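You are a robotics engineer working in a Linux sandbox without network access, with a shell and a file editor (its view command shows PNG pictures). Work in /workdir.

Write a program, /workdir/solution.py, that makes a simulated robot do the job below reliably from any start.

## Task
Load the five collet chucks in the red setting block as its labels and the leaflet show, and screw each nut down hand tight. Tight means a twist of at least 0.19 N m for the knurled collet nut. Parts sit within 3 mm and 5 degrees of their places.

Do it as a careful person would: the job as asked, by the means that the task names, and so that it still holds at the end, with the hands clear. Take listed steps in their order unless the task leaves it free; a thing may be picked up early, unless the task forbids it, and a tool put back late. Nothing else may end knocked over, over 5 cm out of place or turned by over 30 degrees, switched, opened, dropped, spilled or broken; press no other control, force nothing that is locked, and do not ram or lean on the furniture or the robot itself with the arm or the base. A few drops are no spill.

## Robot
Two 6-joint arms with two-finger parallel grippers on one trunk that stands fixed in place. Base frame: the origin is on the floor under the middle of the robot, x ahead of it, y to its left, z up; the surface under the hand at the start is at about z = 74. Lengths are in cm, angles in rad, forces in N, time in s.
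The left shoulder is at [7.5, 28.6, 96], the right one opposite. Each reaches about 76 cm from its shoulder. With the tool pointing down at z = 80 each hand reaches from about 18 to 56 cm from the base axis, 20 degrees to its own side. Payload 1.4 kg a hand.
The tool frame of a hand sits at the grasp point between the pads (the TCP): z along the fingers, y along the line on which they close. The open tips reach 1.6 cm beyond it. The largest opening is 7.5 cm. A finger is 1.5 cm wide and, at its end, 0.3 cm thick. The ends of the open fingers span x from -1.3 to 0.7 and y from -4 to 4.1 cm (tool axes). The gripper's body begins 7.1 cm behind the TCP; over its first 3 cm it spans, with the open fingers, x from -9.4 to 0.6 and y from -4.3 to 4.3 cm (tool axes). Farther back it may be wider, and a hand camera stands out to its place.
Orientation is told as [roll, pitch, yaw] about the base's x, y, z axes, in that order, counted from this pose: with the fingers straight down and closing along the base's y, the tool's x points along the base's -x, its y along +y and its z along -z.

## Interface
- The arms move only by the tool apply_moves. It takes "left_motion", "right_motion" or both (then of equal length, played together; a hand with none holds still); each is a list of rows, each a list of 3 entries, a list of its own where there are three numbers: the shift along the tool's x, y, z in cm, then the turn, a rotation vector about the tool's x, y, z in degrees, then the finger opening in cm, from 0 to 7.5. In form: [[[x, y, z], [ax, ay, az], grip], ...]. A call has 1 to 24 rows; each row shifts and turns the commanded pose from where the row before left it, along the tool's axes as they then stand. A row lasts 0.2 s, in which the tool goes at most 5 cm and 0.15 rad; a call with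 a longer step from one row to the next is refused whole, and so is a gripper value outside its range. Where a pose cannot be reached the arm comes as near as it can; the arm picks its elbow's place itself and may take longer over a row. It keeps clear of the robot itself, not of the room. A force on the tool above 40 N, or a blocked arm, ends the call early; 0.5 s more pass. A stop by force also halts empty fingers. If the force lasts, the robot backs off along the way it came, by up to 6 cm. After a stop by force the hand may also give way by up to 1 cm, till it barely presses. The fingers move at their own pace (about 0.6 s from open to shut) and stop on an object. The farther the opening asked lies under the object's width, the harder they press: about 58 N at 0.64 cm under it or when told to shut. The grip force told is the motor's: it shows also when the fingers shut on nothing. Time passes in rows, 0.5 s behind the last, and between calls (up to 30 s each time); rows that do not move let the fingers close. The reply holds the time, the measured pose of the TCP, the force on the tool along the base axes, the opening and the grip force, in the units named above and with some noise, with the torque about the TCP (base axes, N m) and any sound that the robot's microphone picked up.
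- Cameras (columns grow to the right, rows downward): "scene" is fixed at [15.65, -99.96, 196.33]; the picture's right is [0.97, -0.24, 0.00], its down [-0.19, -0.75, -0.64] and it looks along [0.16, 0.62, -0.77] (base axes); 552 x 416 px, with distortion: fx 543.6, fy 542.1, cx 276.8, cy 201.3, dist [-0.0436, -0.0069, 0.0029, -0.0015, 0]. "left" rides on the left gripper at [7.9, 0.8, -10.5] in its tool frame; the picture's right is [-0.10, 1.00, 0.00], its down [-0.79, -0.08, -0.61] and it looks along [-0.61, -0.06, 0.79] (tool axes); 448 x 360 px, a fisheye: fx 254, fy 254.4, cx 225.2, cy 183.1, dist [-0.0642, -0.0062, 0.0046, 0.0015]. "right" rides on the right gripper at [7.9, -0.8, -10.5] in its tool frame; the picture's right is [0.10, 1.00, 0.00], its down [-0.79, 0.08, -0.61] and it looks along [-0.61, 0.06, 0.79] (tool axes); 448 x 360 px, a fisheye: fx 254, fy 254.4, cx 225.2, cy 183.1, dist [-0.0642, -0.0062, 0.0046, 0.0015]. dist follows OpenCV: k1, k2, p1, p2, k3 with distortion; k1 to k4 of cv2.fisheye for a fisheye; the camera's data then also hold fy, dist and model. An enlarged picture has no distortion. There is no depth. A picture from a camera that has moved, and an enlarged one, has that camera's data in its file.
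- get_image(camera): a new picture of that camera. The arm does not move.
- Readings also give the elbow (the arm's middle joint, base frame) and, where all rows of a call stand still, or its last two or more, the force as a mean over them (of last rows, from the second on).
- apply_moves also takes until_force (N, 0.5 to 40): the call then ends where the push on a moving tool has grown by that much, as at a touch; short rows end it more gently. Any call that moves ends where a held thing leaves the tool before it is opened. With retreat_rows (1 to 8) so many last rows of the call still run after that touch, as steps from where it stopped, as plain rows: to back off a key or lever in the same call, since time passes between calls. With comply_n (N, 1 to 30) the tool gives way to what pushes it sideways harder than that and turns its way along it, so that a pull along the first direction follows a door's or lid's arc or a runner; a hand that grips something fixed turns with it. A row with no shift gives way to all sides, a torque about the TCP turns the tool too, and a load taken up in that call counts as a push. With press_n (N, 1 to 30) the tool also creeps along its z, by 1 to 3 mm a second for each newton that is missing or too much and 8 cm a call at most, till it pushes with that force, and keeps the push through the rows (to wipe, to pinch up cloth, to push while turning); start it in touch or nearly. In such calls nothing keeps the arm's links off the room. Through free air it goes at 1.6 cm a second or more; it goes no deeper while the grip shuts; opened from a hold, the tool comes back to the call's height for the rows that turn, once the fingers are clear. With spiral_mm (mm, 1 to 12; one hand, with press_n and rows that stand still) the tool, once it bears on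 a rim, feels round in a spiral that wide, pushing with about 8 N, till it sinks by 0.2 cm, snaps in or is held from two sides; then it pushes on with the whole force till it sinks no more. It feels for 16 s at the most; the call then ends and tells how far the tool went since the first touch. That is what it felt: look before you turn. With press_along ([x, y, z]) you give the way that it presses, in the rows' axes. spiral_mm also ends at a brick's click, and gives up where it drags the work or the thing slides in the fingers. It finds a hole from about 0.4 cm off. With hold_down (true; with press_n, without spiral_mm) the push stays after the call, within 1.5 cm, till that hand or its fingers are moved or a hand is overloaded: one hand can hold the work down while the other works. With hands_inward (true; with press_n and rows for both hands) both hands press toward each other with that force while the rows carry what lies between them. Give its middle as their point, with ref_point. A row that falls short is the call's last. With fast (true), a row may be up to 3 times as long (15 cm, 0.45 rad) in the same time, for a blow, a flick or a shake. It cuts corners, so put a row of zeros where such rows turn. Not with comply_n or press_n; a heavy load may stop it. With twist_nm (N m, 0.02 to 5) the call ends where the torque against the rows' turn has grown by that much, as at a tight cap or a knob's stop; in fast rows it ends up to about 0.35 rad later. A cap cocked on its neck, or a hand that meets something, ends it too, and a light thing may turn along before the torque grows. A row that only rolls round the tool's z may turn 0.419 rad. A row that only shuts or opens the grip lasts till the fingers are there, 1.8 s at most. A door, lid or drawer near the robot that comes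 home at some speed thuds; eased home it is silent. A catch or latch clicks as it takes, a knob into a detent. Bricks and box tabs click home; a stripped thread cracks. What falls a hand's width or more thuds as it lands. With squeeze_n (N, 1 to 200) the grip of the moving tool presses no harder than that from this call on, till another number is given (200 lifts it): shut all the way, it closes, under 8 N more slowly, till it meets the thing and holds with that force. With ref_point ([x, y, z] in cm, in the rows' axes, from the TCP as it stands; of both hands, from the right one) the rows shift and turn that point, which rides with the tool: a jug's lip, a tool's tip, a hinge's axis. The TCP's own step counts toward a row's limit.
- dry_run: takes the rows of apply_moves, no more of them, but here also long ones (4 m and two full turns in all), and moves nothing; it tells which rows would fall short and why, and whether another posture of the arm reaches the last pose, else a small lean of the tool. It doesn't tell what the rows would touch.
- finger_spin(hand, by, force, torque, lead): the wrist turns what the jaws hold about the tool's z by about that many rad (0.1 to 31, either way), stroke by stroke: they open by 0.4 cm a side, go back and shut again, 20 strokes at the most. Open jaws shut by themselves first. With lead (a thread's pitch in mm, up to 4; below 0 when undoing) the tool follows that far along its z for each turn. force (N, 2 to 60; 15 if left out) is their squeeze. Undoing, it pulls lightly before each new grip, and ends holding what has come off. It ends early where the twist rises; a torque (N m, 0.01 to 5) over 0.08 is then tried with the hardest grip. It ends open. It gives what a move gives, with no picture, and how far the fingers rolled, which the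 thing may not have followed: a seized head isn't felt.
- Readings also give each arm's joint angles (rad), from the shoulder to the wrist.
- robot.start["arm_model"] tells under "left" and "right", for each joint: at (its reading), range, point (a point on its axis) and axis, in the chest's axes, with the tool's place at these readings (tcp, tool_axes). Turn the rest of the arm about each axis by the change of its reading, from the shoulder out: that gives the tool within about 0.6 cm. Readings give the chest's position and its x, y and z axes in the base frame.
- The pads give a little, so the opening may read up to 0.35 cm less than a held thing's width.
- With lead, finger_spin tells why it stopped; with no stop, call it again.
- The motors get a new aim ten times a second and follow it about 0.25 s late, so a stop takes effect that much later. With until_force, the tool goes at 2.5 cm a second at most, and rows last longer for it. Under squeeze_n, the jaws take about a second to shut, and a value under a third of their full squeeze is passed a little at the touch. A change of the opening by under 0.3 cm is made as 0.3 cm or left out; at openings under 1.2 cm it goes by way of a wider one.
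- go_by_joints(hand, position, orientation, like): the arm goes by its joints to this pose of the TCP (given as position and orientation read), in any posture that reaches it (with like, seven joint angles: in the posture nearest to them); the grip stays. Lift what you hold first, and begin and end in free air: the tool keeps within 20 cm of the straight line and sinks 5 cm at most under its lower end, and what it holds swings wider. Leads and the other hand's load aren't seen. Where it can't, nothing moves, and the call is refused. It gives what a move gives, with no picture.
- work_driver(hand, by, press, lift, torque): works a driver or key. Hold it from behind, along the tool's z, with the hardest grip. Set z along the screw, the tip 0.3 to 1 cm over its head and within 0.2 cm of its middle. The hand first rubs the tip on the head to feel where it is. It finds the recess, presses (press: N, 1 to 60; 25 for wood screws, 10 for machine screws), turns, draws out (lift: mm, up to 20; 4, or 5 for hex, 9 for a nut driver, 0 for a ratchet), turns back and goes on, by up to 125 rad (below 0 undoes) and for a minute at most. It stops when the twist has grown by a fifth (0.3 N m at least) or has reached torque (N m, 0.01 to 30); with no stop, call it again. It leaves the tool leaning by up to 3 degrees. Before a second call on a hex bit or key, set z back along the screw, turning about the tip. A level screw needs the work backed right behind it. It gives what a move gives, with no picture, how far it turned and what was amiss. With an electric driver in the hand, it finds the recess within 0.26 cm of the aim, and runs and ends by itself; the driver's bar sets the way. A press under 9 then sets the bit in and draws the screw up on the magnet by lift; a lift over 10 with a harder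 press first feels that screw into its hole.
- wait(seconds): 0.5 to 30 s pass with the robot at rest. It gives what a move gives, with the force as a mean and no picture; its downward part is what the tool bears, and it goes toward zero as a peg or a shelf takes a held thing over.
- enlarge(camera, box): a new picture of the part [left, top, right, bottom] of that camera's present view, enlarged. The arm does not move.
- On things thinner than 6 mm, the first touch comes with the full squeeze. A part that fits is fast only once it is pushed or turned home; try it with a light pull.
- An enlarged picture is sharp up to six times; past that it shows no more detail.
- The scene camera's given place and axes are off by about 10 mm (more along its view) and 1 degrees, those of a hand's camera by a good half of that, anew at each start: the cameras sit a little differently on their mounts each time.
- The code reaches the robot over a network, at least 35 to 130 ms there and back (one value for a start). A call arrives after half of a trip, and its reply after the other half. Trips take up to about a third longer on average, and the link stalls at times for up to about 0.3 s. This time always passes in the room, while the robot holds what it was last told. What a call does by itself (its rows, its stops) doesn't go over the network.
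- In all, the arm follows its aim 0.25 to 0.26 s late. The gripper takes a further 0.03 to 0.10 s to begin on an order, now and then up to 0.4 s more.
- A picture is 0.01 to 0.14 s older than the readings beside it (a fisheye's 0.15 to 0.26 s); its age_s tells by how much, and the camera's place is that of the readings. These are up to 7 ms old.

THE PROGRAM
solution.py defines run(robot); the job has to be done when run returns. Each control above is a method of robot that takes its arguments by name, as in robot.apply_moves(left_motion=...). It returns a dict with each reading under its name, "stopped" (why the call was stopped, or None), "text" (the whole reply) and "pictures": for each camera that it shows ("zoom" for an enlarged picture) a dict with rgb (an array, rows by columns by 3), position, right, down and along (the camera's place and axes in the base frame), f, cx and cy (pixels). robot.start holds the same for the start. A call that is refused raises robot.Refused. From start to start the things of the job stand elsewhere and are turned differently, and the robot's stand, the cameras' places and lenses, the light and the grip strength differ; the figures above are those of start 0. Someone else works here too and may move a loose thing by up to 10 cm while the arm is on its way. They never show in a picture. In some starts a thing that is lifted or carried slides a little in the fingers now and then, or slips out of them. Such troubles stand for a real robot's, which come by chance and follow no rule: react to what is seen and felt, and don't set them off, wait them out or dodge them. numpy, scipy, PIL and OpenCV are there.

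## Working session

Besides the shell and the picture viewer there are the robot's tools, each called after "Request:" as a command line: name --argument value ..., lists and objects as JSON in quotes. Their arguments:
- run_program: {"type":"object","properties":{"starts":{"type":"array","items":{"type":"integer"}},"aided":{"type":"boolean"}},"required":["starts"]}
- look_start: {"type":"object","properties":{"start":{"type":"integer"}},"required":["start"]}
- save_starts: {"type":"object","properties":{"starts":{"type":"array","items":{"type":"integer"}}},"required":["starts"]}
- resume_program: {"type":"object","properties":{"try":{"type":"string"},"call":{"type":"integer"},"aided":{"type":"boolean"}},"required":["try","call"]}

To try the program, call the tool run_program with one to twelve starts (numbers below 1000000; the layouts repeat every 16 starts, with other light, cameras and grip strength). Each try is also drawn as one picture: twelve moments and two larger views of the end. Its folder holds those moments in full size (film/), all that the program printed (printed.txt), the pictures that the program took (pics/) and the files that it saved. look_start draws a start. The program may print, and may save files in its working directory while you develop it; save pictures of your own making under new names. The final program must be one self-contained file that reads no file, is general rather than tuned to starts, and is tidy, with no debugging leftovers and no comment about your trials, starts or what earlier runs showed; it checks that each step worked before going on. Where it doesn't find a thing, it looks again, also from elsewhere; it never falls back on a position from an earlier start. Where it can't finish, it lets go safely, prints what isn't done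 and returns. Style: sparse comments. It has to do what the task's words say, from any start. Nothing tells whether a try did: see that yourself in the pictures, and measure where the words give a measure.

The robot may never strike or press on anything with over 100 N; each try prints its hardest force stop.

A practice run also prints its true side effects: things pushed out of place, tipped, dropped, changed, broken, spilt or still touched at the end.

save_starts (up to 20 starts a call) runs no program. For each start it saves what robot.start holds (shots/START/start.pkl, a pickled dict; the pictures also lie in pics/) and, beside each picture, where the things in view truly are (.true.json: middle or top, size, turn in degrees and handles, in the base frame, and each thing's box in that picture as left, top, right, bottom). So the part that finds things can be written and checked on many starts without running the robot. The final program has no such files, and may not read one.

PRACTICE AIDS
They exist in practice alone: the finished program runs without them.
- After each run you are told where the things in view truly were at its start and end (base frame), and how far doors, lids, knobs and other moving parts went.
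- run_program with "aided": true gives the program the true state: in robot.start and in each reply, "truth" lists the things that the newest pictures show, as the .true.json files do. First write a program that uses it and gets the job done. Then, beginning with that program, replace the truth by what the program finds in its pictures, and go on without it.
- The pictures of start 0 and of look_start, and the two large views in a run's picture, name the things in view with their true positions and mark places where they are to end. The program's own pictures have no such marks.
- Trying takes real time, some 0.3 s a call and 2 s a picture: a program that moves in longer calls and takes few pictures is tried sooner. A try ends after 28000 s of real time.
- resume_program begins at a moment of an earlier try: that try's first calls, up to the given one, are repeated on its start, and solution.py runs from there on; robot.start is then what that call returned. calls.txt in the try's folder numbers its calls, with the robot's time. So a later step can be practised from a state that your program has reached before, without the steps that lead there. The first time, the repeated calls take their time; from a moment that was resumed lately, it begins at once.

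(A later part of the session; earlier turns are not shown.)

```bash
cd /workdir/dev; cat src/30_calib.py src/35_fit.py
```

```text
# ---------------------------------------------------------------- calibration

FACINGS = (np.array([[0.0, -1, 0], [-1, 0, 0], [0, 0, -1]]).T,
           np.array([[0.0, -1, 0], [-0.42, 0, -0.907], [0.907, 0, -0.42]]).T)
FINGERTIP = np.array([0.62, 0.14, 1.55])
ARM_SPREAD = np.r_[np.radians([0.5, 0.6, 0.6, 2.3, 1.6, 2.5]), [0.55] * 3, np.radians([0.6] * 3),
                   np.radians([0.02, 0.02, 0.08, 0.35]), [1.0, 0.3, 0.3], np.radians([0.35, 0.5, 0.01])]
VIEW_SPREAD = np.r_[[0.025] * 3, [0.001] * 3]


def finger_mask(views):
    """What stays dark in all pictures of one camera."""
    bright = np.sort([v.rgb.max(-1) for v in views], axis=0)[-2:].mean(0)
    return bright, (np.percentile(bright[-100:], 12) + np.median(bright[:200])) / 2


def fingertips(views):
    """Pixels of the two open fingers' ends."""
    bright, level = finger_mask(views)
    fine = cv2.resize(bright.astype(np.float32), None, fx=4, fy=4, interpolation=cv2.INTER_CUBIC) < level
    labels = ndimage.label(fine)[0]
    tips = []
    for side in (-1, 1):
        v = views[0]
        root = v.project(carry(v.tool, [[0, side * 5.2, -4.0]])[0])
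        rows, cols = np.nonzero(labels == labels[int(root[1] * 4), int(root[0] * 4)])
        own = np.sign(cols - fine.shape[1] / 2) == side
        top = own & (rows < rows[own].min() + 6)
        tips.append((np.array([cols[top].mean(), rows[own].min()]) + 0.5) / 4 - 0.5)
    return np.array(tips)


def features(view, mask):
    """Upright SIFT features of the picture as seen square on to the bench, and to the leaflet."""
    sift = cv2.SIFT_create(nfeatures=700, contrastThreshold=0.012, enable_precise_upscale=True)
    grey = cv2.cvtColor(view.rgb, cv2.COLOR_RGB2GRAY)
    own = np.array([[view.f, 0, view.centre[0]], [0, view.f, view.centre[1]], [0, 0, 1]])
    out = []
    for facing, f in zip(FACINGS, (190, 215)):
        lens = np.array([[f, 0, 300], [0, f, 300], [0, 0, 1.0]])
        back = own @ view.pose[:3, :3].T @ facing @ np.linalg.inv(lens)
        u, v = np.meshgrid(np.arange(600.0), np.arange(600.0))
        ahead = back[2, 0] * u + back[2, 1] * v + back[2, 2] > 0.2
        flags = cv2.INTER_LINEAR | cv2.WARP_INVERSE_MAP
        seen = ((cv2.warpPerspective(mask, back, (600, 600), flags=flags) > 250) & ahead).astype(np.uint8)
        left, top, wide, high = cv2.boundingRect(seen)
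        rays, codes = np.zeros((0, 3)), np.zeros((0, 128), np.float32)
        if min(wide, high) > 30:
            part = np.s_[top:top + high, left:left + wide]
            flat = cv2.warpPerspective(grey, back, (600, 600), flags=flags, borderMode=cv2.BORDER_REPLICATE)[part]
            flat = cv2.GaussianBlur(flat, (0, 0), 0.5)
            points = {k.pt: cv2.KeyPoint(*k.pt, k.size, 0, k.response, k.octave)
                      for k in sift.detect(flat, seen[part]) if k.size < 9}
            if points:
                points, codes = sift.compute(flat, list(points.values()))
                rays = unit(np.array([(k.pt[0] + left, k.pt[1] + top, 1) for k in points]) @ (np.linalg.inv(own) @ back).T)
                codes = np.sqrt(codes / (codes.sum(1, keepdims=True) + 1e-9))
        out.append((rays, codes))
    return out


def pair_up(a, b, view_a, view_b, slack):
    """Indices of features that look alike and whose rays nearly meet ahead of both cameras."""
    if min(len(a[0]), len(b[0])) < 5:
        return []
    ra, rb = a[0] @ view_a.pose[:3, :3].T, b[0] @ view_b.pose[:3, :3].T
    base = unit(view_b.eye - view_a.eye)
    likeness = a[1] @ b[1].T
    likeness[abs(unit(np.cross(ra, base)) @ rb.T) > slack] = 0
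    likeness[(ra @ base)[:, None] < (rb @ base)[None] - slack] = 0
    rows, best = np.arange(len(ra)), likeness.argmax(1)
    first, mutual = likeness[rows, best], likeness.argmax(0)[best] == rows
    likeness[rows, best] = 0
    good = mutual & (first > 0.89) & (1 - first < 0.6 * (1 - np.maximum(likeness.max(1), 0.8)))
    return list(zip(rows[good], best[good]))


def find_tracks(views, found, slack):
    """Rows of (track, view) and the rays that go with them."""
    parent = {}

    def root(node):
        while parent.setdefault(node, node) != node:
            node = parent[node]
        return node

    for (i, j), k in itertools.product(itertools.combinations(range(len(views)), 2), range(len(FACINGS))):
        pairs = pair_up(found[i][k], found[j][k], views[i], views[j], slack)
        for a, b in pairs if len(pairs) > 3 else ():
            parent[root((i, k, a))] = root((j, k, b))
    groups = {}
    for node in list(parent):
        groups.setdefault(root(node), []).append(node)
    groups = [g for g in groups.values() if len({n[0] for n in g}) == len(g)]
    index = np.array([(t, n[0]) for t, g in enumerate(groups) for n in g]).reshape(-1, 2)
    return index[:, 0], index[:, 1], np.array([found[i][k][0][a] for g in groups for i, k, a in g])


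def across(rays):
    first = unit(np.cross(rays, Y))
    return np.stack([first, np.cross(rays, first)], -2)


def camera_rates(view):
    """How the camera moves, in its own axes, with each unknown of its arm."""
    arm = view.arm
    points, axes, _ = arm.chain(arm.true_joints(view.joints, view.play))
    rot = view.pose[:3, :3]
    joints = np.vstack([(np.cross(axes, view.eye - points) @ rot).T, (axes @ rot).T])
    root = np.kron(np.eye(2), rot.T)
    root[:3, 3:] = -rot.T @ skew(view.eye - arm.root[:3, 3])
    return np.hstack([joints, np.eye(6), (joints * arm.torques(view.joints))[:, 1:5], root])


def adjust(views, arms, tracks, tips, scales, heights=()):
    """Bundle adjustment over the arms' joint offsets, sag and camera mounts; gives the points that fit."""
    point, shot, rays = tracks
    n, m, size = len(views), point.max() + 1, len(ARM_SPREAD)
    planes, loose = across(rays), np.zeros((n, 6))
    spread = np.r_[np.tile(ARM_SPREAD, 2), np.tile(VIEW_SPREAD, n)]
    for view in views:
        view.pose = view.arm.camera(view.joints, view.play)
    poses = np.array([v.pose for v in views])[shot]
    world = (poses[:, :3, :3] @ rays[..., None])[..., 0]
    flat = np.eye(3) - world[:, :, None] * world[:, None, :]
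    lhs, rhs = np.zeros((m, 3, 3)) + 1e-4 * np.eye(3), np.zeros((m, 3, 1)) + 1e-4 * np.array([[55], [0], [76]])
    np.add.at(lhs, point, flat)
    np.add.at(rhs, point, flat @ poses[:, :3, 3:])
    cloud = np.linalg.solve(lhs, rhs)[..., 0]
    for scale in scales:
        poses = np.array([v.pose for v in views])[shot]
        back = np.swapaxes(poses[:, :3, :3], 1, 2)
        seen = (back @ (cloud[point] - poses[:, :3, 3])[..., None])[..., 0]
        far, way = norm(seen), unit(seen)
        error = (planes @ way[..., None])[..., 0]
        good = (norm(error) < 5 * scale) & (far > 10) & (far < 130) & ((way * rays).sum(1) > 0.5)
        weight = good / np.sqrt(1 + (norm(error) / scale) ** 2) / scale
        rate = planes @ (np.eye(3) - way[:, :, None] * way[:, None, :]) * (weight / far)[:, None, None]
        by_point = rate @ back
        values = np.concatenate([-rate, rate @ skew(seen), by_point], 2)
        columns = np.hstack([6 * shot[:, None] + np.arange(6), 6 * n + 3 * point[:, None] + np.arange(3)])
        jac = sparse.csr_matrix((values.ravel(), np.repeat(columns, 2, 0).ravel(), np.arange(0, values.size + 1, 9)),
                                shape=(2 * len(point), 6 * n + 3 * m))
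        hess, grad = (jac.T @ jac).tocsr(), jac.T @ (error * weight[:, None]).ravel()
        blocks = np.zeros((m, 3, 3)) + 1e-2 * np.eye(3)
        np.add.at(blocks, point, np.swapaxes(by_point, 1, 2) @ by_point)
        for i, z in heights:
            firm = 1 / (0.04 ** 2 + (cloud[i, 2] - z) ** 2 / 4)
            blocks[i, 2, 2] += firm
            grad[6 * n + 3 * i + 2] += firm * (cloud[i, 2] - z)
        soft = sparse.bsr_matrix((np.linalg.inv(blocks), np.arange(m), np.arange(m + 1))).tocsr()
        mixed = hess[:6 * n, 6 * n:]
        chain = np.hstack([np.zeros((6 * n, 2 * size)), np.eye(6 * n)])
        for i, view in enumerate(views):
            chain[6 * i:6 * i + 6, size * arms.index(view.arm):][:, :size] = camera_rates(view)
        lhs = chain.T @ (hess[:6 * n, :6 * n] - mixed @ soft @ mixed.T).toarray() @ chain + np.diag(spread ** -2)
        state = []
        for arm in arms:
            state += [arm.offsets, gap(arm.given_mount, arm.mount), (arm.sag - SAG)[1:5], gap(arm.given_root @ LEAN, arm.root)]
        rhs = chain.T @ (grad[:6 * n] - mixed @ (soft @ grad[6 * n:])) + np.concatenate(state + [loose.ravel()]) / spread ** 2
        for k, arm in enumerate(arms):
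            part = slice(size * k + 6, size * k + 12)
            for side, ray in zip((-1, 1), tips[arm]):
                tip = carry(inverse(arm.mount), [(FINGERTIP + 3.75 * Y) * [1, side, 1]])[0]
                rows = across(ray) @ np.hstack([-np.eye(3), skew(tip)]) / 0.03
                lhs[part, part] += rows.T @ rows
                rhs[part] += rows.T @ (across(ray) @ tip / 0.03)
        step = -np.linalg.solve(lhs, rhs)
        cloud -= (soft @ (grad[6 * n:] + mixed.T @ (chain @ step))).reshape(-1, 3)
        loose += step[2 * size:].reshape(-1, 6)
        for arm, part in zip(arms, step[:2 * size].reshape(2, -1)):
            arm.offsets, arm.mount = arm.offsets + part[:6], arm.mount @ nudge(part[6:12])
            arm.sag[1:5] += part[12:16]
            arm.root = arm.root @ nudge(part[16:])
        for view, extra in zip(views, loose):
            view.pose = view.arm.camera(view.joints, view.play) @ nudge(extra)
    fits = np.bincount(point, good & (norm(error) < 2 * scales[-1]), m) >= 3
    adjust.dbg=(cloud,error,good,loose)
    return cloud[fits]


def calibrate(views, arms):
    """Learns the errors of both arms from overlapping pictures; gives a cloud of points of the scene."""
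    masks, tips = {}, {}
    for arm in arms:
        own = [v for v in views if v.arm is arm]
        bright, level = finger_mask(own)
        masks[arm] = cv2.erode(np.uint8(bright > level) * 255, np.ones((11, 11), np.uint8), borderValue=0)
        tips[arm] = own[0].own_rays(fingertips(own))
    found = [features(v, masks[v.arm]) for v in views]
    adjust(views, arms, find_tracks(views, found, 0.16), tips, np.repeat([0.05, 0.025, 0.012, 0.006, 0.003], 3))
    calibrate.dbg=tracks,tips=find_tracks(views, found, 0.012),tips
    return adjust(views, arms, tracks, tips, np.repeat([0.004, 0.002, 0.0012], 3))


# ---------------------------------------------------------------- fitting shapes to pictures

def leeway(shift, tilt=0.0, spin=0.0, axes=np.eye(3)):
    """Columns of likely shifts and turns: one standard deviation along and about each of these axes."""
    turns = np.r_[np.broadcast_to(tilt, 2), spin]
    return np.kron(np.eye(2), axes) * np.r_[np.broadcast_to(shift, 3), turns]


def moved(pose, step, centre):
    return shifted(swung(pose, turn(step[3:]), centre), step[:3])


def toned(view, step):
    shrink = max(step, 1.0)
    image = np.float32(255 * (np.arange(256) / 255) ** 0.6)[view.rgb]
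    return cv2.GaussianBlur(image, (0, 0), 0.45 * shrink + 0.25)


class Probes:
    """A thing's edge points in one picture, and how they move with its pose."""

    def __init__(self, thing, view, centre, blockers, count):
        self.view, self.scale = view, view.f / max((centre - view.eye) @ view.pose[:3, 2], 5)
        extent = min(4 * thing.shape.hull[3:].sum(), 900 / self.scale)
        points, ways = thing.edges(view.eye, max(2.5 * extent / count, 2.5 / self.scale))
        keep = view.inside(view.project(points), 4) & ((points - view.eye) @ view.pose[:3, 2] > 3)
        keep[keep] = ~hidden(points[keep], view.eye, [b for b in blockers + view.fingers if b is not thing])
        self.points, self.uv = points[keep], view.project(points[keep])
        self.along = unit(view.project(self.points + 0.01 * ways[keep]) - self.uv)
        self.normal = self.along[:, ::-1] * [-1, 1]
        rate = np.stack([view.project(self.points + 0.01 * a) - self.uv for a in np.eye(3)], -1) / 0.01
        self.rate = np.concatenate([rate, -rate @ skew(self.points - centre)], -1)

    def strength(self, steps, blur):
        """Mean contrast across the edges, for each of many changes of the pose."""
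        image = toned(self.view, blur * self.scale)
        gx, gy = (cv2.Sobel(image, -1, *d) * max(blur * self.scale, 1.5) / 4 for d in ((1, 0), (0, 1)))
        ones = np.ones(3, np.float32)
        tensor = np.dstack([(gx * gx) @ ones, (gx * gy) @ ones, (gy * gy) @ ones])
        xx, xy, yy = np.moveaxis(sample(tensor, self.uv + np.moveaxis(self.rate @ steps.T, -1, 0)), -1, 0)
        nx, ny = np.float32(self.normal.T)
        square = np.maximum(nx * nx * xx + 2 * nx * ny * xy + ny * ny * yy, 0)
        contrast = np.maximum(np.sqrt(square) - 1.5 * np.sqrt(abs(xx + yy - square)), 0)
        return (contrast / (contrast + 14)).sum(1)

    def peaks(self, reach):
        """Offsets (pixels) and weights of the edges found across each point."""
        step = max(reach * self.scale / 12, 0.7)
        half = max(int(reach * self.scale / step), 3) + 2
        grid = (np.arange(-half, half + 1)[:, None, None] * self.normal[:, None, None]
                + np.array([-1.4, 0, 1.4])[:, None] * self.along[:, None, None])
        colour = sample(toned(self.view, step), self.uv[:, None, None] + step * grid).mean(2)
        slope = norm(colour[:, 2:] - colour[:, :-2])
        before, here, after = slope[:, :-2], slope[:, 1:-1], slope[:, 2:]
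        offsets = np.arange(2 - half, half - 1) + np.clip(0.5 * (after - before) / (2 * here - before - after + 1e-6), -1, 1)
        sharp = np.maximum(here - 0.6 * ndimage.uniform_filter1d(slope, 9)[:, 1:-1] - 0.6, 0)
        weights = ((here > before) & (here >= after)) * sharp / (sharp + 5)
        best = np.argsort(-weights, axis=1)[:, :4]
        return step * np.take_along_axis(offsets, best, 1), np.take_along_axis(weights, best, 1), step


def fit(thing, views, free, reach=0.5, slack=0.0, blockers=(), centre=None, count=220):
    """Moves a thing, as far as free allows, until its edges meet those in the pictures.

    With slack, each camera may shift by about that much too. Gives the share of the edges that were met.
    """
    blockers, free = list(blockers), free[:, norm(free.T) > 0]
    local = carry(inverse(thing.pose), [thing.middle if centre is None else centre])[0]
    k = free.shape[1]
    state, met = np.zeros(k + 2 * len(views)), 0.0

    def shift(step):
        state[:] += step
        thing.pose = moved(thing.pose, free @ step[:k], thing.point(*local))
        for view, by in zip(views, step[k:].reshape(-1, 2)):
            view.pose = shifted(view.pose, -slack * view.pose[:3, :2] @ by)

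    def probes():
        return [Probes(thing, view, thing.point(*local), blockers, count) for view in views]

    if reach > 0.35:
        seen = [p for p in probes() if len(p.uv)]
        tries = np.random.default_rng(0).normal(size=(700, k))
        best = np.zeros(k)
        for wide, blur in ((1.0, reach / 5), (0.3, reach / 9)):
            options = best + wide * np.vstack([np.zeros(k), tries[:int(700 * wide)]])
            score = sum(p.strength(options @ free.T, blur) for p in seen) / (sum(len(p.uv) for p in seen) + 1)
            best = options[np.argmax(score - 0.004 * (options ** 2).sum(1))]
        shift(np.r_[best, np.zeros(2 * len(views))])
    for near in [r for r in (0.45, 0.22) if r < 1.5 * reach] + [0.1]:
        rows, found, weights, fine = [], [], [], []
        for i, p in enumerate(probes()):
            if len(p.uv):
                offsets, strong, step = p.peaks(near)
                row = np.zeros((len(p.uv), len(state)))
                row[:, :k] = np.einsum("ni,nij->nj", p.normal, p.rate) @ free / p.scale
                row[:, k + 2 * i:k + 2 * i + 2] = p.normal * slack
                rows.append(row), found.append(offsets / p.scale), weights.append(strong)
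                fine.append(np.full((len(row), 1), max(0.8 * step / p.scale, 0.018)))
        if not rows:
            return 0.0
        rows, found, weights, fine = map(np.vstack, (rows, found, weights, fine))
        step = np.zeros(len(state))
        for wide in near * np.geomspace(0.5, 0.08, 9):
            sigma = np.maximum(wide, fine)
            likely = weights * np.exp(-0.5 * ((found - (rows @ step)[:, None]) / sigma) ** 2)
            share = likely / (likely.sum(1, keepdims=True) + 0.12) / (3 * sigma ** 2)
            step = np.linalg.solve((rows * share.sum(1)[:, None]).T @ rows + np.eye(len(state)),
                                   rows.T @ (share * found).sum(1) - state)
        met = np.minimum(likely.max(1) / 0.35, 1).sum() / max(len(rows), 25)
        shift(step)
    return float(met)
```

```bash
cd /workdir/dev; cat src/40_find.py src/50_body.py src/60_survey.py
```

```text
# ---------------------------------------------------------------- finding things

WOOD, DARK, STEEL, WHITE, RED, YELLOW, GREEN, BLUE, PURPLE, UNSEEN = range(10)
TINTS = {6: [RED], 8: [YELLOW], 9: [GREEN], 10: [BLUE], 12: [WHITE]}
COATS = {6: [YELLOW], 8: [STEEL, WOOD], 9: [DARK], 10: [DARK], 12: [PURPLE]}
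CELL = 0.3
GRID = np.stack(np.meshgrid(np.arange(8, 84, CELL), np.arange(-72, 72, CELL), indexing="ij"), -1).astype(np.float32)


def cell_of(points):
    at = np.rint((np.asarray(points)[..., :2] - GRID[0, 0]) / CELL).astype(int)
    return tuple(np.moveaxis(np.clip(at, 0, np.array(GRID.shape[:2]) - 1), -1, 0))


def grid_at(height):
    return np.dstack([GRID, np.broadcast_to(np.float32(height), GRID.shape[:2])])


def colour_classes(view):
    """The class of each pixel, judged against the colour of the bench in the same picture."""
    spots = grid_at(BENCH)[60:210:6, 50:-50:6].reshape(-1, 3)
    uv = view.project(spots)
    seen = sample(view.rgb, uv[view.inside(uv) & (uv[:, 1] < 300) & ((spots - view.eye) @ view.pose[:3, 2] > 3)]).astype(float)
    seen = seen[(seen[:, 0] > 1.06 * seen[:, 2]) & (seen[:, 0] < 1.3 * seen[:, 1]) & (seen[:, 1] > 70)]
    if len(seen) < 10:
        return np.full(view.rgb.shape[:2], UNSEEN, np.uint8)
    wood = np.median(seen[seen[:, 1] >= np.percentile(seen[:, 1], 35)], axis=0)
    r, light, b = np.moveaxis(np.log((cv2.GaussianBlur(view.rgb, (0, 0), 0.5) + np.float32(12)) / np.float32(wood + 12)), -1, 0)
    r, b = r - light, b - light
    rules = [(r > 0.36, RED), ((r < -0.28) & (b < 0.1), GREEN), (b < -0.28, YELLOW), (b - r > 0.5, BLUE), ((b > 0.26) & (r > 0.05), PURPLE),
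             (light + 1.6 * np.clip(0.13 - b, 0, 0.2) < -0.72, DARK), ((b > 0.065) & (light > -0.2), WHITE), (b > 0.065, STEEL)]
    out = np.select(*zip(*rules), WOOD).astype(np.uint8)
    out[view.covered] = UNSEEN
    return out


def depth_picture(view, fixtures):
    """For every other pixel, the depth of the nearest fixture and the colour that it would show."""
    u, v = np.meshgrid(*(np.arange(0.5, n, 2, dtype=np.float32) for n in view.size))
    rays = np.dstack([(u - view.centre[0]) / view.f, (v - view.centre[1]) / view.f, np.ones_like(u)]).astype(np.float32)
    depth, tint = np.full(u.shape, 1e3, np.float32), np.full(u.shape, UNSEEN, np.uint8)
    for thing in fixtures:
        local = inverse(thing.pose) @ view.pose
        pace = 1 / (rays @ np.float32(local[:3, :3].T) + np.float32(1e-7)).transpose(2, 0, 1)
        for box, colour in zip(thing.shape.boxes, {"block": (RED, DARK, DARK), "leaflet": (WHITE,)}.get(thing.kind, (BLUE,))):
            middle, half = np.float32(box[:3] - local[:3, 3])[:, None, None] * pace, np.float32(box[3:] + 0.1)[:, None, None] * abs(pace)
            near, far = (middle - half).max(0), (middle + half).min(0)
            hit = (near < far) & (near > 0) & (near < depth)
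            depth[hit], tint[hit] = near[hit], colour
    return depth, tint


class Evidence:
    """Votes of several pictures on the colour at any point."""

    def __init__(self, views, fixtures=()):
        self.views, self.fixtures, self.pictures = views, list(fixtures), []
        for view in views:
            classes = colour_classes(view)
            depth, tint = (a.repeat(2, 0).repeat(2, 1) for a in depth_picture(view, fixtures))
            self.pictures.append((np.where(classes == tint, UNSEEN + classes, classes).astype(np.uint8), depth.astype(np.float16)))

    def votes(self, points, normals=None, blockers=()):
        flat = np.float32(points).reshape(-1, 3)
        tally = np.zeros((len(flat), 2 * UNSEEN + 1), np.float32)
        for view, (classes, depth) in zip(self.views, self.pictures):
            x, y, z = ((flat - np.float32(view.eye)) @ np.float32(view.pose[:3, :3])).T
            scale = np.float32(view.f) / np.maximum(z, 1)
            u, v = x * scale + np.float32(view.centre[0] + 0.5), y * scale + np.float32(view.centre[1] + 0.5)
            which = np.nonzero((z > 8) & (u > 0) & (v > 0) & (u < view.size[0]) & (v < view.size[1]))[0]
            if normals is not None:
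                which = which[(unit(view.eye - flat[which]) * normals[which]).sum(1) > 0.25]
                which = which[~hidden(flat[which], view.eye, blockers)]
            pixel = v[which].astype(int), u[which].astype(int)
            tally[which, classes[pixel]] += (z[which] < depth[pixel] + 0.5) * np.minimum(scale[which] / 8, 2) ** 2
        doubtful = tally[:, UNSEEN + 1:2 * UNSEEN]
        tally = tally[:, :UNSEEN] + 0.15 * np.pad(doubtful, ((0, 0), (1, 0)))
        weight = tally.sum(1, keepdims=True)
        return (tally / (weight + 0.15)).reshape(*np.shape(points)[:-1], UNSEEN), weight.reshape(np.shape(points)[:-1])

    def share(self, thing, bands, colours, blockers=()):
        """How much of some bands (z, r) round a thing shows one of these colours."""
        out = about(Z, np.arange(12) * np.pi / 6)[..., 0]
        points = carry(thing.pose, np.vstack([out * r + z * Z for z, r in bands]))
        votes, weight = self.votes(points, np.tile(out @ thing.pose[:3, :3].T, (len(bands), 1)), blockers)
        return float(votes[:, colours].sum(1) @ weight / (weight.sum() + 0.5))


def peaks(score, count, apart, least):
    score, out = score.copy(), []
    while len(out) < count and score.max() > least:
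        at = np.unravel_index(score.argmax(), score.shape)
        out.append(at)
        cv2.circle(score, (int(at[1]), int(at[0])), int(apart / CELL), -9, -1)
    return out


def matches(maps, patterns, reach, yaws):
    """The best match of some patterns on some maps at each cell, and its yaw. A pattern is a function of x and y."""
    offsets = np.arange(-int(reach / CELL), int(reach / CELL) + 1) * CELL
    dx, dy = np.meshgrid(offsets, offsets, indexing="ij")
    best, best_yaw = np.full(GRID.shape[:2], -9, np.float32), np.zeros(GRID.shape[:2])
    for yaw in yaws:
        x, y = dx * np.cos(yaw) + dy * np.sin(yaw), dy * np.cos(yaw) - dx * np.sin(yaw)
        score = 0
        for picture, pattern in zip(maps, patterns):
            inner, outer = pattern(x, y)
            outer = outer & ~inner
            score = score + cv2.filter2D(np.float32(picture), -1, np.float32(inner / inner.sum() - 0.7 * outer / max(outer.sum(), 1)))
        best_yaw[score > best] = yaw
        best = np.maximum(best, score)
    return best / len(maps), best_yaw


def best_views(thing, views, blockers, count=5):
    spots = np.vstack([thing.middle, (thing.corners + 2 * thing.middle) / 3])
    rated = []
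    for view in views:
        depth = (spots - view.eye) @ view.pose[:3, 2]
        seen = view.inside(view.project(spots)) & (depth > 5)
        if seen.any():
            seen &= ~hidden(spots, view.eye, [b for b in blockers if b is not thing] + view.fingers)
            rated.append((seen.mean() ** 2 * min(view.f / norm(thing.middle - view.eye), 25), view))
    return [view for rate, view in sorted(rated, key=lambda r: -r[0])[:count] if rate > 1]


def find_fixture(kind, shape, colour, evidence, others, yaws):
    box = shape.boxes[0]
    votes = evidence.votes(grid_at(BENCH + box[2] + box[5]))[0][..., colour]
    for other in others:
        votes[box_distance(carry(inverse(other.pose), grid_at(BENCH + other.shape.boxes[0][2])), other.shape.boxes[0]) < 0.2] = 0

    def pattern(x, y):
        holes = sum(np.hypot(x - a, y - b) < r for _, r, a, b in shape.rims) > 0
        return (abs(x) < box[3]) & (abs(y) < box[4]) & ~np.array(holes), (abs(x) < box[3] + 1.2) & (abs(y) < box[4] + 1.2)

    score, yaw = matches([votes], [pattern], np.hypot(box[3], box[4]) + 1.5, yaws)
    options = []
    for at, flip in itertools.product(peaks(score, 2, 3, 0.15), (0, np.pi) if shape is RACK else (0,)):
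        thing = Thing(kind, shape, frame(about(Z, yaw[at] + flip), np.r_[GRID[at], BENCH]))
        met = fit(thing, best_views(thing, evidence.views, others, 8), leeway(0.35, 0, 0.02), 0.8, blockers=others)
        options.append((met + score[at], thing))
    return max(options, key=lambda o: o[0])[1] if options else None


def find_leaflet(cloud):
    points = cloud[(cloud[:, 0] > 40) & (cloud[:, 0] < 100) & (abs(cloud[:, 2] - BENCH - 15) < 11)]
    best = (11, None)
    for yaw in np.arange(-0.7, 0.7, 0.02):
        rot = about(Z, yaw) @ about(Y, np.radians(30))
        depth = points @ rot[:, 0]
        near = abs(depth[:, None] - depth) < 0.6
        if len(points) and near.sum(1).max() > best[0]:
            best = (near.sum(1).max(), rot, points[near[near.sum(1).argmax()]])
    if best[1] is None:
        return None
    local = best[2] @ best[1]
    local = local[abs(local[:, 1] - np.median(local[:, 1])) < 30]
    middle = best[1] @ [local[:, 0].mean(), (local[:, 1].min() + local[:, 1].max()) / 2, 0]
    return Thing("leaflet", LEAFLET, frame(best[1], middle + best[1][:, 2] * (BENCH - middle[2]) / best[1][2, 2]))


def find_fixtures(views, cloud):
    evidence, found = Evidence(views), []
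    wide = np.radians(np.arange(-90, 90, 3))
    for kind, shape, colour in (("block", BLOCK, RED), ("rack", RACK, BLUE), ("stand", STAND, BLUE), ("strip", STRIP, BLUE)):
        found += filter(None, [find_fixture(kind, shape, colour, evidence, found, wide)])
    return found + list(filter(None, [find_leaflet(cloud)]))


def support_map(fixtures):
    height = np.full(GRID.shape[:2], BENCH, np.float32)
    for thing in fixtures:
        for box in thing.shape.boxes[:3] if thing.kind == "block" else thing.shape.boxes[:thing.kind != "leaflet"]:
            x, y, _ = np.moveaxis(carry(inverse(thing.pose), grid_at(BENCH)), -1, 0)
            inside = (abs(x) < box[3]) & (abs(y) < box[4])
            height[inside] = np.maximum(height[inside], BENCH + box[2] + box[5])
    return height


def lying(shape, middle, yaw, rise=0.0):
    rot = about(Z, yaw) @ about(Y, np.pi / 2 - rise)
    return frame(rot, middle - shape.length / 2 * rot[:, 2])


def disc(inner, outer):
    return lambda x, y: (np.hypot(x, y) < inner, np.hypot(x, y) < outer)


def chuck_dark(x, y):
    x = x + 6.25
    return ((abs(x - 8.1) < 1) & (abs(y) < 2.1) | (abs(x - 9.7) < 0.6) & (abs(y) < 1.2) | (abs(x - 1.1) < 1.1) & (abs(y) < 0.45),
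            (abs(x - 7) < 6.3) & (abs(y) < 2.9))


def chuck_bright(x, y):
    x = x + 6.25
    return (abs(x - 4.7) < 2.3) & (abs(y) < 0.55 + x / 8) | (abs(x - 11.4) < 1) & (abs(y) < 1.2), (abs(x - 6.5) < 7.3) & (abs(y) < 3)


def guesses(kind, size, evidence, count):
    """Groups of poses in which a part of this kind may lie or stand; of each group one may be right."""
    ground = support_map(evidence.fixtures)
    fixtures = {thing.kind: thing for thing in evidence.fixtures}

    def layer(height):
        return evidence.layers.setdefault(height, None) if evidence.layers.get(height) is not None else \
            evidence.layers.update({height: evidence.votes(grid_at(ground + height))[0].astype(np.float16)}) or evidence.layers[height]

    def spot(at, height=0.0):
        return np.r_[GRID[at], ground[at] + height]

    evidence.layers = getattr(evidence, "layers", {})
    if kind == "chuck":
        votes = layer(2.0)
        score, yaw = matches([votes[..., DARK], votes[..., STEEL] + votes[..., WHITE]], [chuck_dark, chuck_bright], 8,
                             np.radians(np.arange(0, 360, 8)))
        for at in peaks(score, count + 4, 2, 0.13):
            yield [lying(CHUCK, spot(at, height), yaw[at], rise) for height, rise in ((2.15, 0), (1.9, 0.227))]
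        for x, y in RACK_HOLES if "rack" in fixtures else ():
            yield [frame(pos=np.r_[fixtures["rack"].point(x, y, 0)[:2], BENCH + 0.72])]
    elif kind == "nut":
        score = matches([layer(1.0)[..., DARK], layer(2.0)[..., DARK]], [disc(1.6, 2.8)] * 2, 3, [0])[0]
        for at in peaks(score, count + 5, 2.2, 0.2):
            yield [frame(pos=spot(at))]
    else:
        shape = COLLETS[size]
        upright, flat = (matches([layer(h)[..., TINTS[size]].sum(-1)], [disc(0.8, 2)], 2, [0])[0] for h in (3.0, 1.0))
        for at in peaks(upright, 3, 1.5, 0.1):
            yield [frame(pos=spot(at))]
        for at in peaks(flat, 2, 1.5, 0.15):
            yield [lying(shape, spot(at, 0.98) - 1.05 * about(Z, yaw)[:, 0], yaw) for yaw in np.arange(10) * np.pi / 5]
        for x, y in PEGS if "strip" in fixtures else ():
            yield [frame(pos=fixtures["strip"].point(x, y, 0.8))]


def likeness(thing, evidence, blockers=()):
    """How well the colours agree with a part in this pose."""
    if thing.kind == "chuck":
        shares = [evidence.share(thing, [(7.5, 2.3), (8.85, 2.3), (9.7, 1.33)], [DARK], blockers),
                  1 - evidence.share(thing, [(3.5, 1.07), (5.5, 1.37), (10.8, 1.33), (11.8, 1.38)], [DARK, BLUE, RED], blockers)]
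        return min(shares)
    if thing.kind == "nut":
        return evidence.share(thing, [(0.5, 1.75), (1.5, 1.75), (2.1, 1.6)], [DARK], blockers)
    if thing.kind == "collet":
        tints = TINTS[thing.size] + [STEEL] * (thing.size == 12)
        return min(1.4 * evidence.share(thing, [(2.7, 0.975), (3.0, 0.975), (3.5, 0.77)], tints, blockers),
                   1 - evidence.share(thing, [(0.8, 0.975), (1.6, 0.975)], [RED, YELLOW, GREEN], blockers))
    return evidence.share(thing, [(thing.shape.length - d, thing.shape.radius * 0.8) for d in (0.8, 1.5, 2.2)], COATS[thing.size], blockers)


def freedom(thing, shift, rise=0.05):
    """Leeway of a part at rest."""
    if abs(thing.axis[2]) > 0.8:
        return leeway((shift, shift, rise), 0.012)
    return leeway((shift, shift, rise), (0, 0.012), shift * 1.2 / thing.shape.length, about(Z, heading(thing.axis)))


def clash(a, b):
    line = carry(a.pose, np.outer(np.linspace(0.1, 0.9, 7) * a.shape.length, Z))
    return b.distance(line).min() < 0.4


def find_parts(kind, size, count, evidence, known):
    """The likeliest places of so many parts of one kind; each gets a rating."""
    shape = {"chuck": CHUCK, "nut": NUT}.get(kind) or COLLETS[size]
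    found = []
    for poses in guesses(kind, size, evidence, count):
        options = [Thing(kind, shape, pose, size) for pose in poses]
        options = [t for t in options if not any(clash(t, k) for k in known if len(k.shape.outline))]
        options = sorted([(likeness(t, evidence), t) for t in options], key=lambda o: -o[0])
        views = options and best_views(options[0][1], evidence.views, evidence.fixtures + known)
        for like, thing in options if views and options[0][0] > 0.25 else ():
            thing.rating = fit(thing, views, freedom(thing, 0.25), 0.5, blockers=evidence.fixtures + known, count=120)
            thing.rating *= min(likeness(thing, evidence), 0.8) / 0.8
            found.append(thing)
    chosen = []
    for thing in sorted(found, key=lambda t: -t.rating):
        if thing.rating > 0.15 and not any(clash(thing, other) for other in chosen):
            chosen.append(thing)
    return chosen


# ---------------------------------------------------------------- moving and looking

WIDE = (76, 0, 374, 230)


def row_lengths(poses):
    step = inverse(poses[:-1]) @ poses[1:]
    return np.maximum(norm(step[:, :3, 3]) / 4.6, norm(turn_vector(step[:, :3, :3])) / 0.138)


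class Body:
    """The robot's controls, in terms of true poses."""

    def __init__(self, robot):
        self.robot, self.reply = robot, robot.start
        self.arms = [Arm(name, robot.start) for name in ("left", "right")]
        self.lens = {arm: robot.start["pictures"][arm.name] for arm in self.arms}

    def other(self, arm):
        return self.arms[arm is self.arms[0]]

    def take(self, reply):
        self.reply = reply
        for arm in self.arms:
            arm.read = arm.pose_in(reply)
            arm.follow(arm.joints_read(arm.read))
            arm.width = reply[arm.name + "_width"]
        return reply

    def wait(self, seconds=0.5):
        return self.take(self.robot.wait(seconds=seconds))

    @staticmethod
    def paced(arm, way, speed, count=None):
        """Joint readings to aim at, one a row, along a list of true joint angles; it starts and ends gently."""
        q = np.vstack([arm.true_joints()] + list(way))
        q = np.vstack([np.linspace(a, b, 8, endpoint=False) for a, b in zip(q[:-1], q[1:])] + [q[-1:]])
        along = np.r_[0, np.cumsum(row_lengths(arm.forward(q)) + 1e-7)]
        count = count or int(np.ceil(along[-1] / speed + (1.5 if along[-1] > speed / 2 else 0)))
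        steps = np.ones(count)
        steps[[0, -1]] = 0.4 if count > 2 else 1
        at = np.cumsum(steps) / steps.sum() * along[-1]
        q = np.stack([np.interp(at, along, column) for column in q.T], -1)
        return q - arm.bias(q) - arm.play

    def drive(self, ways, speed=0.95, **options):
        """Runs the arms through lists of true joint angles; gives the reason if it was stopped."""
        count = max(len(self.paced(arm, way, speed)) for arm, way in ways.items())
        aims = {arm: self.paced(arm, way, speed, count) for arm, way in ways.items()}
        rows = {}
        for arm, q in aims.items():
            poses = arm.forward(np.vstack([arm.joints, q]))
            rows[arm] = [[m[:3, 3].tolist(), np.degrees(turn_vector(m[:3, :3])).tolist(), arm.grip]
                         for m in inverse(poses[:-1]) @ poses[1:]]
        for first in range(0, count, 24):
            part = slice(first, first + 24)
            reply = self.robot.apply_moves(**{arm.name + "_motion": rows[arm][part] for arm in rows}, **options)
            if not reply["stopped"] and count > 3:
                for arm in aims:
                    for q in aims[arm][part][:-1]:
                        arm.follow(q)
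            if self.take(reply)["stopped"]:
                return reply["stopped"]
        return None

    def set_grip(self, arm, width, **options):
        arm.grip = float(np.clip(width, 0, 7.5))
        return self.take(self.robot.apply_moves(**{arm.name + "_motion": [[[0, 0, 0], [0, 0, 0], arm.grip]]}, **options))

    def look(self, arm, box=WIDE):
        return View(self.robot.enlarge(camera=arm.name, box=list(box))["pictures"]["zoom"], arm)

    def look_at(self, arm, points, margin=1.0):
        """The sharpest picture that shows these points with a margin round them."""
        lens, c = self.lens[arm], carry(inverse(arm.camera()), np.reshape(points, (-1, 3)))
        flat, pad = c[:, :2] / np.maximum(c[:, 2:], 1), margin / max(c[:, 2].min(), 1)
        low, high = flat.min(0) - pad, flat.max(0) + pad
        middle, half = (low + high) / 2, max((high - low).max() / 2, 0.15)
        size = np.array(lens["rgb"].shape[1::-1])
        aim = np.clip(fisheye_pixels(lens, np.r_[middle, 1.0]), 12, size - 12)
        box = None
        for reach in np.linspace(8, 190, 92):
            box = np.r_[np.maximum(aim - reach, 0), np.minimum(aim + reach, size)]
            corners = np.array([box[[i, j]] for i in (0, 2) for j in (1, 3)])
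            spans = cv2.fisheye.undistortPoints(
                corners[None], np.array([[lens["f"], 0, lens["cx"]], [0, lens["fy"], lens["cy"]], [0, 0, 1]]),
                np.asarray(lens["dist"], float))[0]
            got = np.ptp(spans, axis=0).max() / 2
            if got >= half + abs((spans.min(0) + spans.max(0)) / 2 - middle).max():
                break
        return self.look(arm, np.round(box).astype(int).tolist())


# ---------------------------------------------------------------- survey

MIRROR = np.array([-1, 1, 1, 1, -1, -1])
SURVEY = np.array([
    [-0.59, 0.16, 1.81, 0.70, -0.57, -1.72], [-0.46, 0.44, 1.50, 1.03, 0.06, -1.73],
    [-0.49, -0.37, 1.75, 1.31, 0.54, -1.21], [-1.10, -0.11, 2.20, 1.37, 0.53, 0.20],
    [-0.54, 0.58, 1.20, 1.24, -0.23, 1.26], [-0.07, 0.05, 2.04, 0.51, 0.22, 1.25],
    [0.22, 0.17, 1.52, 1.19, 0.13, 1.90], [0.72, -0.73, 2.38, 0.89, -0.27, 1.71],
    [0.65, 0.55, 1.15, 1.14, -0.45, 1.55], [0.60, 0.27, 1.07, 1.30, -0.49, -0.01],
    [0.88, 0.00, 2.02, 1.30, -0.62, -0.18], [0.34, 0.26, 1.64, 1.19, -0.46, -1.76]])
PARK = np.array([0.55, -0.55, 2.0, 1.35, 0.0, 0.0])


def own_side(arm, q):
    return q if arm.side > 0 else q * MIRROR
```

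```bash
cd /workdir/dev; cat util.py prep.py t_find.py x_geo.py build.py; ls /tmp/cal*.pkl
```

```text
import pickle,json,glob,os
os.environ['OMP_NUM_THREADS']='1';os.environ['OPENBLAS_NUM_THREADS']='1'
from sol import *
import warnings;warnings.filterwarnings('ignore')
np.set_printoptions(precision=2,suppress=True,linewidth=200)
def load(run):
    s=int(run.split('start')[1]);st=pickle.load(open(f'/workdir/shots/{s%16}/start.pkl','rb'))
    arms={h:Arm(h,st) for h in('left','right')};V=[]
    for e in pickle.load(open(run+'/log.pkl','rb')):
        a=arms[e['h']];a.play=e['play'];a.width=e['width'];v=View(e['pic'],a);v.tag=e['tag'];v.all=e['joints'];V.append(v)
    return list(arms.values()),V
def truth(s):
    th={}
    for f in glob.glob(f'/workdir/shots/{s%16}/pics/*.true.json'):
        for t in json.load(open(f))['things']: th[(t['name'],tuple(t['centre']))]=t
    return list(th.values())
def mont(ims,cols,out='/tmp/a.png',scale=1):
    H=max(i.shape[0] for i in ims);W=max(i.shape[1] for i in ims);rows=-(-len(ims)//cols);m=np.zeros((rows*H,cols*W,3),np.uint8)
    for k,i in enumerate(ims):
        if i.ndim==2:i=np.dstack([i]*3)
        m[k//cols*H:k//cols*H+i.shape[0],k%cols*W:k%cols*W+i.shape[1]]=i
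    if scale!=1:m=cv2.resize(m,None,fx=scale,fy=scale,interpolation=cv2.INTER_AREA if scale<1 else cv2.INTER_CUBIC)
    cv2.imwrite(out,m[:,:,::-1])
class FV(View):
    def __init__(s,e,arm=None):
        s.rgb=e['rgb'];s.f=e['f'];s.centre=e['centre'];s.pose=e['pose'].copy();s.size=np.array(s.rgb.shape[1::-1]);s.tag=e.get('tag');s.e=e;s.arm=arm
        s.fingers=[];s.joints=e.get('joints');s.play=e.get('play');s.width=e.get('width',7.5)
def geo(s):
    log,cal=pickle.load(open(f'/workdir/runs/006_start{s}/geo.pkl','rb'));st=pickle.load(open(f'/workdir/shots/{s%16}/start.pkl','rb'))
    arms={h:Arm(h,st) for h in('left','right')}
    f=f'/tmp/geo{s}.pkl'
    if os.path.exists(f): return pickle.load(open(f,'rb'))
    V=[FV(e,arms[e['h']]) for e in log];level(s,V[:24],list(arms.values()))
    for v in V[24:]: v.pose=v.arm.camera(v.joints,v.play)
    pickle.dump(V,open(f,'wb'));return V
def level(s,S,arms):
    import copy
    for v in S: v.pose=v.arm.camera(v.joints,v.play)
    calibrate(S,arms);(pt,sh,rays),tips=calibrate.dbg;pt=list(pt);sh=list(sh);rays=list(rays);H=[]
    for t in truth(s):
        if 'collet' in t['name'].split()[-1] and t['tilt']==0 or 'nut' in t['name']:
            c0=np.r_[t['centre'][:2],t['foot_top_z'][0]];th=Thing('x',NUT if 'nut' in t['name'] else COLLETS[8],frame(pos=c0))
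            vs=sorted([v for v in S if v.inside(v.project(c0),20) and v.project(c0)[1]<300],key=lambda v:norm(v.eye-c0))[:8]
            fit(th,vs,leeway(.8),1.5);i=max(pt)+1;H.append((i,c0[2]+th.shape.hull[2]))
            for v in vs:
                w=copy.copy(v)
                if fit(th,[w],leeway(0),.25,slack=.2)>.5: pt.append(i);sh.append(S.index(v));rays.append(w.own_rays(w.project(th.middle)))
    adjust(S,arms,(np.array(pt),np.array(sh),np.array(rays)),tips,np.repeat([.004,.002,.0012],4),H)
def mosaic(S,o,ex,ey,xr,yr,res,k=5):
    xs=np.arange(xr[0],xr[1],1/res);ys=np.arange(yr[1],yr[0],-1/res);P=o+xs[None,:,None]*ex+ys[:,None,None]*ey;ims=[];W=[];n=np.cross(ex,ey)
    for v in S:
        uv=v.project(P).astype(np.float32);d=v.eye-P
        W.append(v.inside(uv)*(uv[...,1]<(300 if v.f<260 else 500))*np.maximum(d@n,0)*v.f/norm(d)**2*(-d@v.pose[:3,2]>3));ims.append(cv2.remap(v.rgb,uv,None,cv2.INTER_CUBIC))
    W=np.array(W);ims=np.array(ims);o=np.argsort(-W,0)[:k];sel=np.take_along_axis(ims,o[...,None],0).astype(np.float32);sel[np.take_along_axis(W,o,0)<=0]=np.nan
    return np.nan_to_num(np.nanmedian(sel,0)).astype(np.uint8)
def rectify(v,o,ex,ey,xr,yr,res=80,grid=0.5,gain=1,k=5):
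    xs=np.arange(xr[0],xr[1],1/res);ys=np.arange(yr[1],yr[0],-1/res)
    P=o+xs[None,:,None]*ex+ys[:,None,None]*ey
    im=mosaic(v,o,ex,ey,xr,yr,res,k) if isinstance(v,list) else cv2.remap(v.rgb,v.project(P).astype(np.float32),None,cv2.INTER_CUBIC)
    if gain!=1: im=(255*(im/255.)**(1/gain)).astype(np.uint8)
    ov=im.copy()
    for x in np.arange(np.ceil(xr[0]/grid)*grid,xr[1],grid):
        c=int(round((x-xr[0])*res));cv2.line(ov,(c,0),(c,len(ys)),(0,255,0) if abs(x-round(x))<1e-6 else (0,160,255),1)
    for y in np.arange(np.ceil(yr[0]/grid)*grid,yr[1],grid):
        c=int(round((yr[1]-y)*res));cv2.line(ov,(0,c),(len(xs),c),(0,255,0) if abs(y-round(y))<1e-6 else (0,160,255),1)
    im=cv2.addWeighted(im,.72,ov,.28,0)
    st=max(1,int(np.ceil(30/res)))
    for x in range(int(np.ceil(xr[0])),int(xr[1])+1,st): cv2.putText(im,str(x),(int((x-xr[0])*res)+2,12),0,.45,(255,0,255),1)
    for y in range(int(np.ceil(yr[0])),int(yr[1])+1,st): cv2.putText(im,str(y),(2,int((yr[1]-y)*res)-2),0,.45,(255,0,255),1)
    return im

def draw(v,things,blockers=(),sc=2,gain=1.5,crop=None):
    im=cv2.resize((255*(v.rgb/255.)**(1/gain)).astype(np.uint8),None,fx=sc,fy=sc,interpolation=cv2.INTER_CUBIC)
    for t in things:
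        p=Probes(t,v,t.middle,list(blockers),300)
        for u in p.uv: cv2.circle(im,tuple(np.int32((u*sc+(sc-1)/2)*16)),14,(0,255,0) if t.kind!='collet' else (255,0,255),-1,cv2.LINE_AA,4)
    if crop:
        u=np.int32(v.project(things[0].middle)*sc);im=cv2.getRectSubPix(im,(crop,crop),tuple(map(float,u)))
    return im
def onz(v,uv,z):
    r=v.rays(uv);return v.eye+r*((z-v.eye[2])/r[...,2])[...,None]
def along(ax,pos,x=Z):
    y=unit(np.cross(ax,x));return frame(np.stack([np.cross(y,ax),y,ax],1),pos)
from util import *
import sys
for s in (0,4,6,7,8,9,11,13):
    arms,W=load(f'/workdir/runs/005_start{s}');S=[v for v in W if v.tag=='survey'];c=calibrate(S,arms)
    pickle.dump((arms,S,c),open(f'/tmp/cal{s}.pkl','wb'))
    c=c[(c[:,0]>55)&(c[:,2]>76)];rng=np.random.default_rng(0);best=(0,)
    for k in range(500):
        p=c[rng.choice(len(c),3,replace=False)];n=unit(np.cross(p[1]-p[0],p[2]-p[0]));m=abs((c-p[0])@n)<.5
        if m.sum()>best[0] and .2<abs(n[2])<.8:best=(m.sum(),n*np.sign(n[2]),p[0],m)
    m,n,p,mm=best;q=c[mm];side=unit(np.cross(Z,n));up=np.cross(n,side);foot=q.mean(0)-up*(q[:,2].mean()-74)/up[2]
    print(s,m,len(c),'tilt',np.degrees(np.arcsin(n[2])).round(1),'yaw',np.degrees(heading(-n)).round(),foot,np.ptp(q@side).round(1),q[:,2].max().round(1))
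from util import *
import sys,time
ims=[]
for s in map(int,sys.argv[1:]):
    arms,S,c=pickle.load(open(f'/tmp/cal{s}.pkl','rb'))
    for a in arms:
        own=[v for v in S if v.arm is a];b,l=finger_mask(own)
        for v in own: v.covered=cv2.dilate(np.uint8(b<l),np.ones((5,5),np.uint8))>0
    t0=time.time();F=find_fixtures(S,c);t1=time.time();print(s,[(f.kind,f.pose[:3,3].round(1).tolist(),round(float(np.degrees(heading(f.pose[:3,0]))))) for f in F])
    ev=Evidence(S,F);known=[];T=truth(s)
    for kind,size,n in [('chuck',0,5),('nut',0,5)]+[('collet',z,1) for z in SIZES]:
        r=find_parts(kind,size,n,ev,known);known+=r[:n];txt=''
        for i,t in enumerate(r[:n+2]):
            d=min([norm(t.middle-u['centre']) for u in T if (kind in u['name'].split()[-1]) and (not size or COLOURS[size] in u['name'])]+[99])
            txt+=('| ' if i==n else '')+'%.2f(%.1f,%d°) '%(t.rating,d,np.degrees(np.arccos(t.axis[2])))
        print('   ',kind,size,txt)
    print('   t',round(t1-t0,1),round(time.time()-t1,1))
    im=rectify(S,np.array([0,0,75.5]),-Y,X,(-70,70),(10,85),6.5,100)
    for t in known+F:
        P=t.edges(t.middle+[0,0,300],.3)[0] if t.kind!='leaflet' else t.corners
        for p in P: cv2.circle(im,(int((70-p[1])*6.5),int((85-p[0])*6.5)),0,(0,255,0) if t in F else (255,0,255))
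    ims.append(im)
mont(ims,2)
def run(robot):
    import pickle,time
    t0=time.time()
    b=Body(robot);L,R=b.arms;log=[];views=[]
    def keep(v,tag):
        v.tag=tag;v.tools={a.name:(a.tool,a.width) for a in b.arms}
        log.append(dict(h=v.arm.name,tag=tag,rgb=v.rgb,f=v.f,centre=v.centre,pose=v.pose.copy(),joints=v.joints,play=v.play,tools=v.tools));return v
    b.drive({R:[own_side(R,PARK)]})
    for ql,qr in zip(SURVEY,SURVEY[::-1]):
        b.drive({L:[ql],R:[qr*MIRROR]})
        for a in b.arms: views.append(b.look(a))
    calibrate(views,b.arms)
    for v in views: keep(v,'survey')
    b.drive({R:[own_side(R,PARK)]});b.drive({L:[PARK]})
    rng=np.random.default_rng(0)
    PTS=np.array([[0,4,1.6],[0,-4,1.6],[-9.4,4.3,-7],[-9.4,-4.3,-7],[9.5,0,-9],[-4.3,0,-17],[-4.3,0,-24]])
    def pick(a,target,dirn,dist,avoid=None):
        q=own_side(a,rng.uniform([-1.5,-0.9,0.6,-1,-1.3,-1.9],[1.2,1.4,2.9,1.45,1.3,1.9],(150000,6)))
        M=a.forward(q);P=carry(M,PTS);C=M@a.mount;c=np.einsum('ni,nij->nj',target-C[:,:3,3],C[:,:3,:3])
        ok=(P[...,2].min(1)>88.5)&(P[...,0].max(1)<58)&(P[...,0].min(1)>14)&(c[:,2]>1)&(abs(c[:,0]/c[:,2])<.3)&(c[:,1]/c[:,2]<-.3)&(c[:,1]/c[:,2]>-.6)
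        if avoid is not None: ok&=(norm(P[:,:,None]-avoid).min((1,2))>11)
        cost=norm(C[:,:3,3]-(target+unit(dirn)*dist))+1e3*~ok
        for i in np.argsort(cost)[:50]:
            Pm=carry(a.forward(np.linspace(a.true_joints(),q[i],15)),PTS)
            if Pm[...,2].min()>88 and Pm[...,0].max()<60 and (avoid is None or norm(Pm[:,:,None]-avoid).min()>9): return q[i]
    th=robot.start['truth']
    def shoot(a,name,c,size,dirs):
        for d in dirs:
            q=pick(a,c,np.array(d,float),20)
            if q is None: continue
            b.drive({a:[q]});b.wait();keep(b.look_at(a,[c],size),name)
    if th[0]['centre'][0]<27:
        shoot(R,'lycollet',np.array([57.3,-30.6,74.9]),2.2,[(-.5,.3,1),(-.5,-1,.8),(-1,0,.7)])
        shoot(R,'nut',np.array([61.3,-29.7,75.1]),2.2,[(-.1,-.2,1)])
        shoot(R,'collet',np.array([29.9,-43.1,75.8]),2.2,[(0,0,1),(1,.5,.6),(0,1,.6)])
        for y in (-33.4,-37.4,-41.4,-45.3,-49.3):
            shoot(R,'cutter',np.array([47.5,y,79.5]),5.5,[(-1,0,.5)]);keep(b.look_at(R,[[47.5,y,81.5]],2.8),'cuttertop')
        shoot(R,'stand',np.array([45,-41,76.]),11,[(0,0,1),(-1,-1,1)])
        b.drive({R:[own_side(R,PARK)]})
        shoot(L,'chuck',np.array([42.7,.8,76.2]),6.8,[(0,0,1),(-1,1,1.2),(-1,-1,1)])
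        keep(b.look_at(L,[[39.5,-2.6,76.2]],2.6),'nose')
        shoot(L,'chuck',np.array([28.1,-1.7,75.9]),6.8,[(0,0,1),(1,1,1)])
        keep(b.look_at(L,[[31,2,77.2]],2.6),'nose')
        shoot(L,'pocket',np.array([50,3,81.]),3,[(0,0,1),(-1,0,1),(0,1,.7)])
    else:
        shoot(L,'standing',np.array([32.7,33.1,84.5]),3.5,[(0,0,1),(1,-1,.4),(0,1,.4),(1,1,.5),(-1,-1,.5)])
        shoot(R,'lycollet',np.array([45.3,-23.6,75]),2.2,[(-.3,0,1),(-1,0,.7),(0,-1,.7)])
        b.drive({L:[PARK]})
        for w,yaw,pit in [(7.5,0,0),(7.5,1.57,0),(2,1.57,0),(2,0.8,0),(2,0,0),(2,-.7,0)]:
            M=frame(about(Z,yaw)@DOWN,[33,-17,97]);q,room=R.inverse(M);R.grip=w
            if room<0: print('noroom',yaw);continue
            b.drive({R:[q]})
            if w==7.5 and yaw==0:
                ql=pick(L,np.array([36,-17,102.]),np.array([0,1,0]),33,carry(M,PTS));b.drive({L:[ql]})
            b.wait();keep(b.look_at(L,carry(R.tool,[[0,0,-8]]),13),'hand');keep(b.look_at(L,carry(R.tool,[[-3,0,-3]]),6.5),'hand')
    pickle.dump((log,{a.name:(a.offsets,a.mount,a.sag) for a in b.arms}),open('geo.pkl','wb'))
import glob,sys
def text(extra=()):
    return ''.join(open(f).read() for f in sorted(glob.glob('/workdir/dev/src/*.py')))+''.join('\n\n'+open(f).read() for f in extra)
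if __name__=='__main__':
    open('/workdir/dev/sol.py','w').write(text())
    open('/workdir/solution.py','w').write(text(sys.argv[1:]).rstrip()+'\n')
/tmp/cal0.pkl
/tmp/cal11.pkl
/tmp/cal13.pkl
/tmp/cal4.pkl
/tmp/cal6.pkl
/tmp/cal7.pkl
/tmp/cal8.pkl
/tmp/cal9.pkl
```

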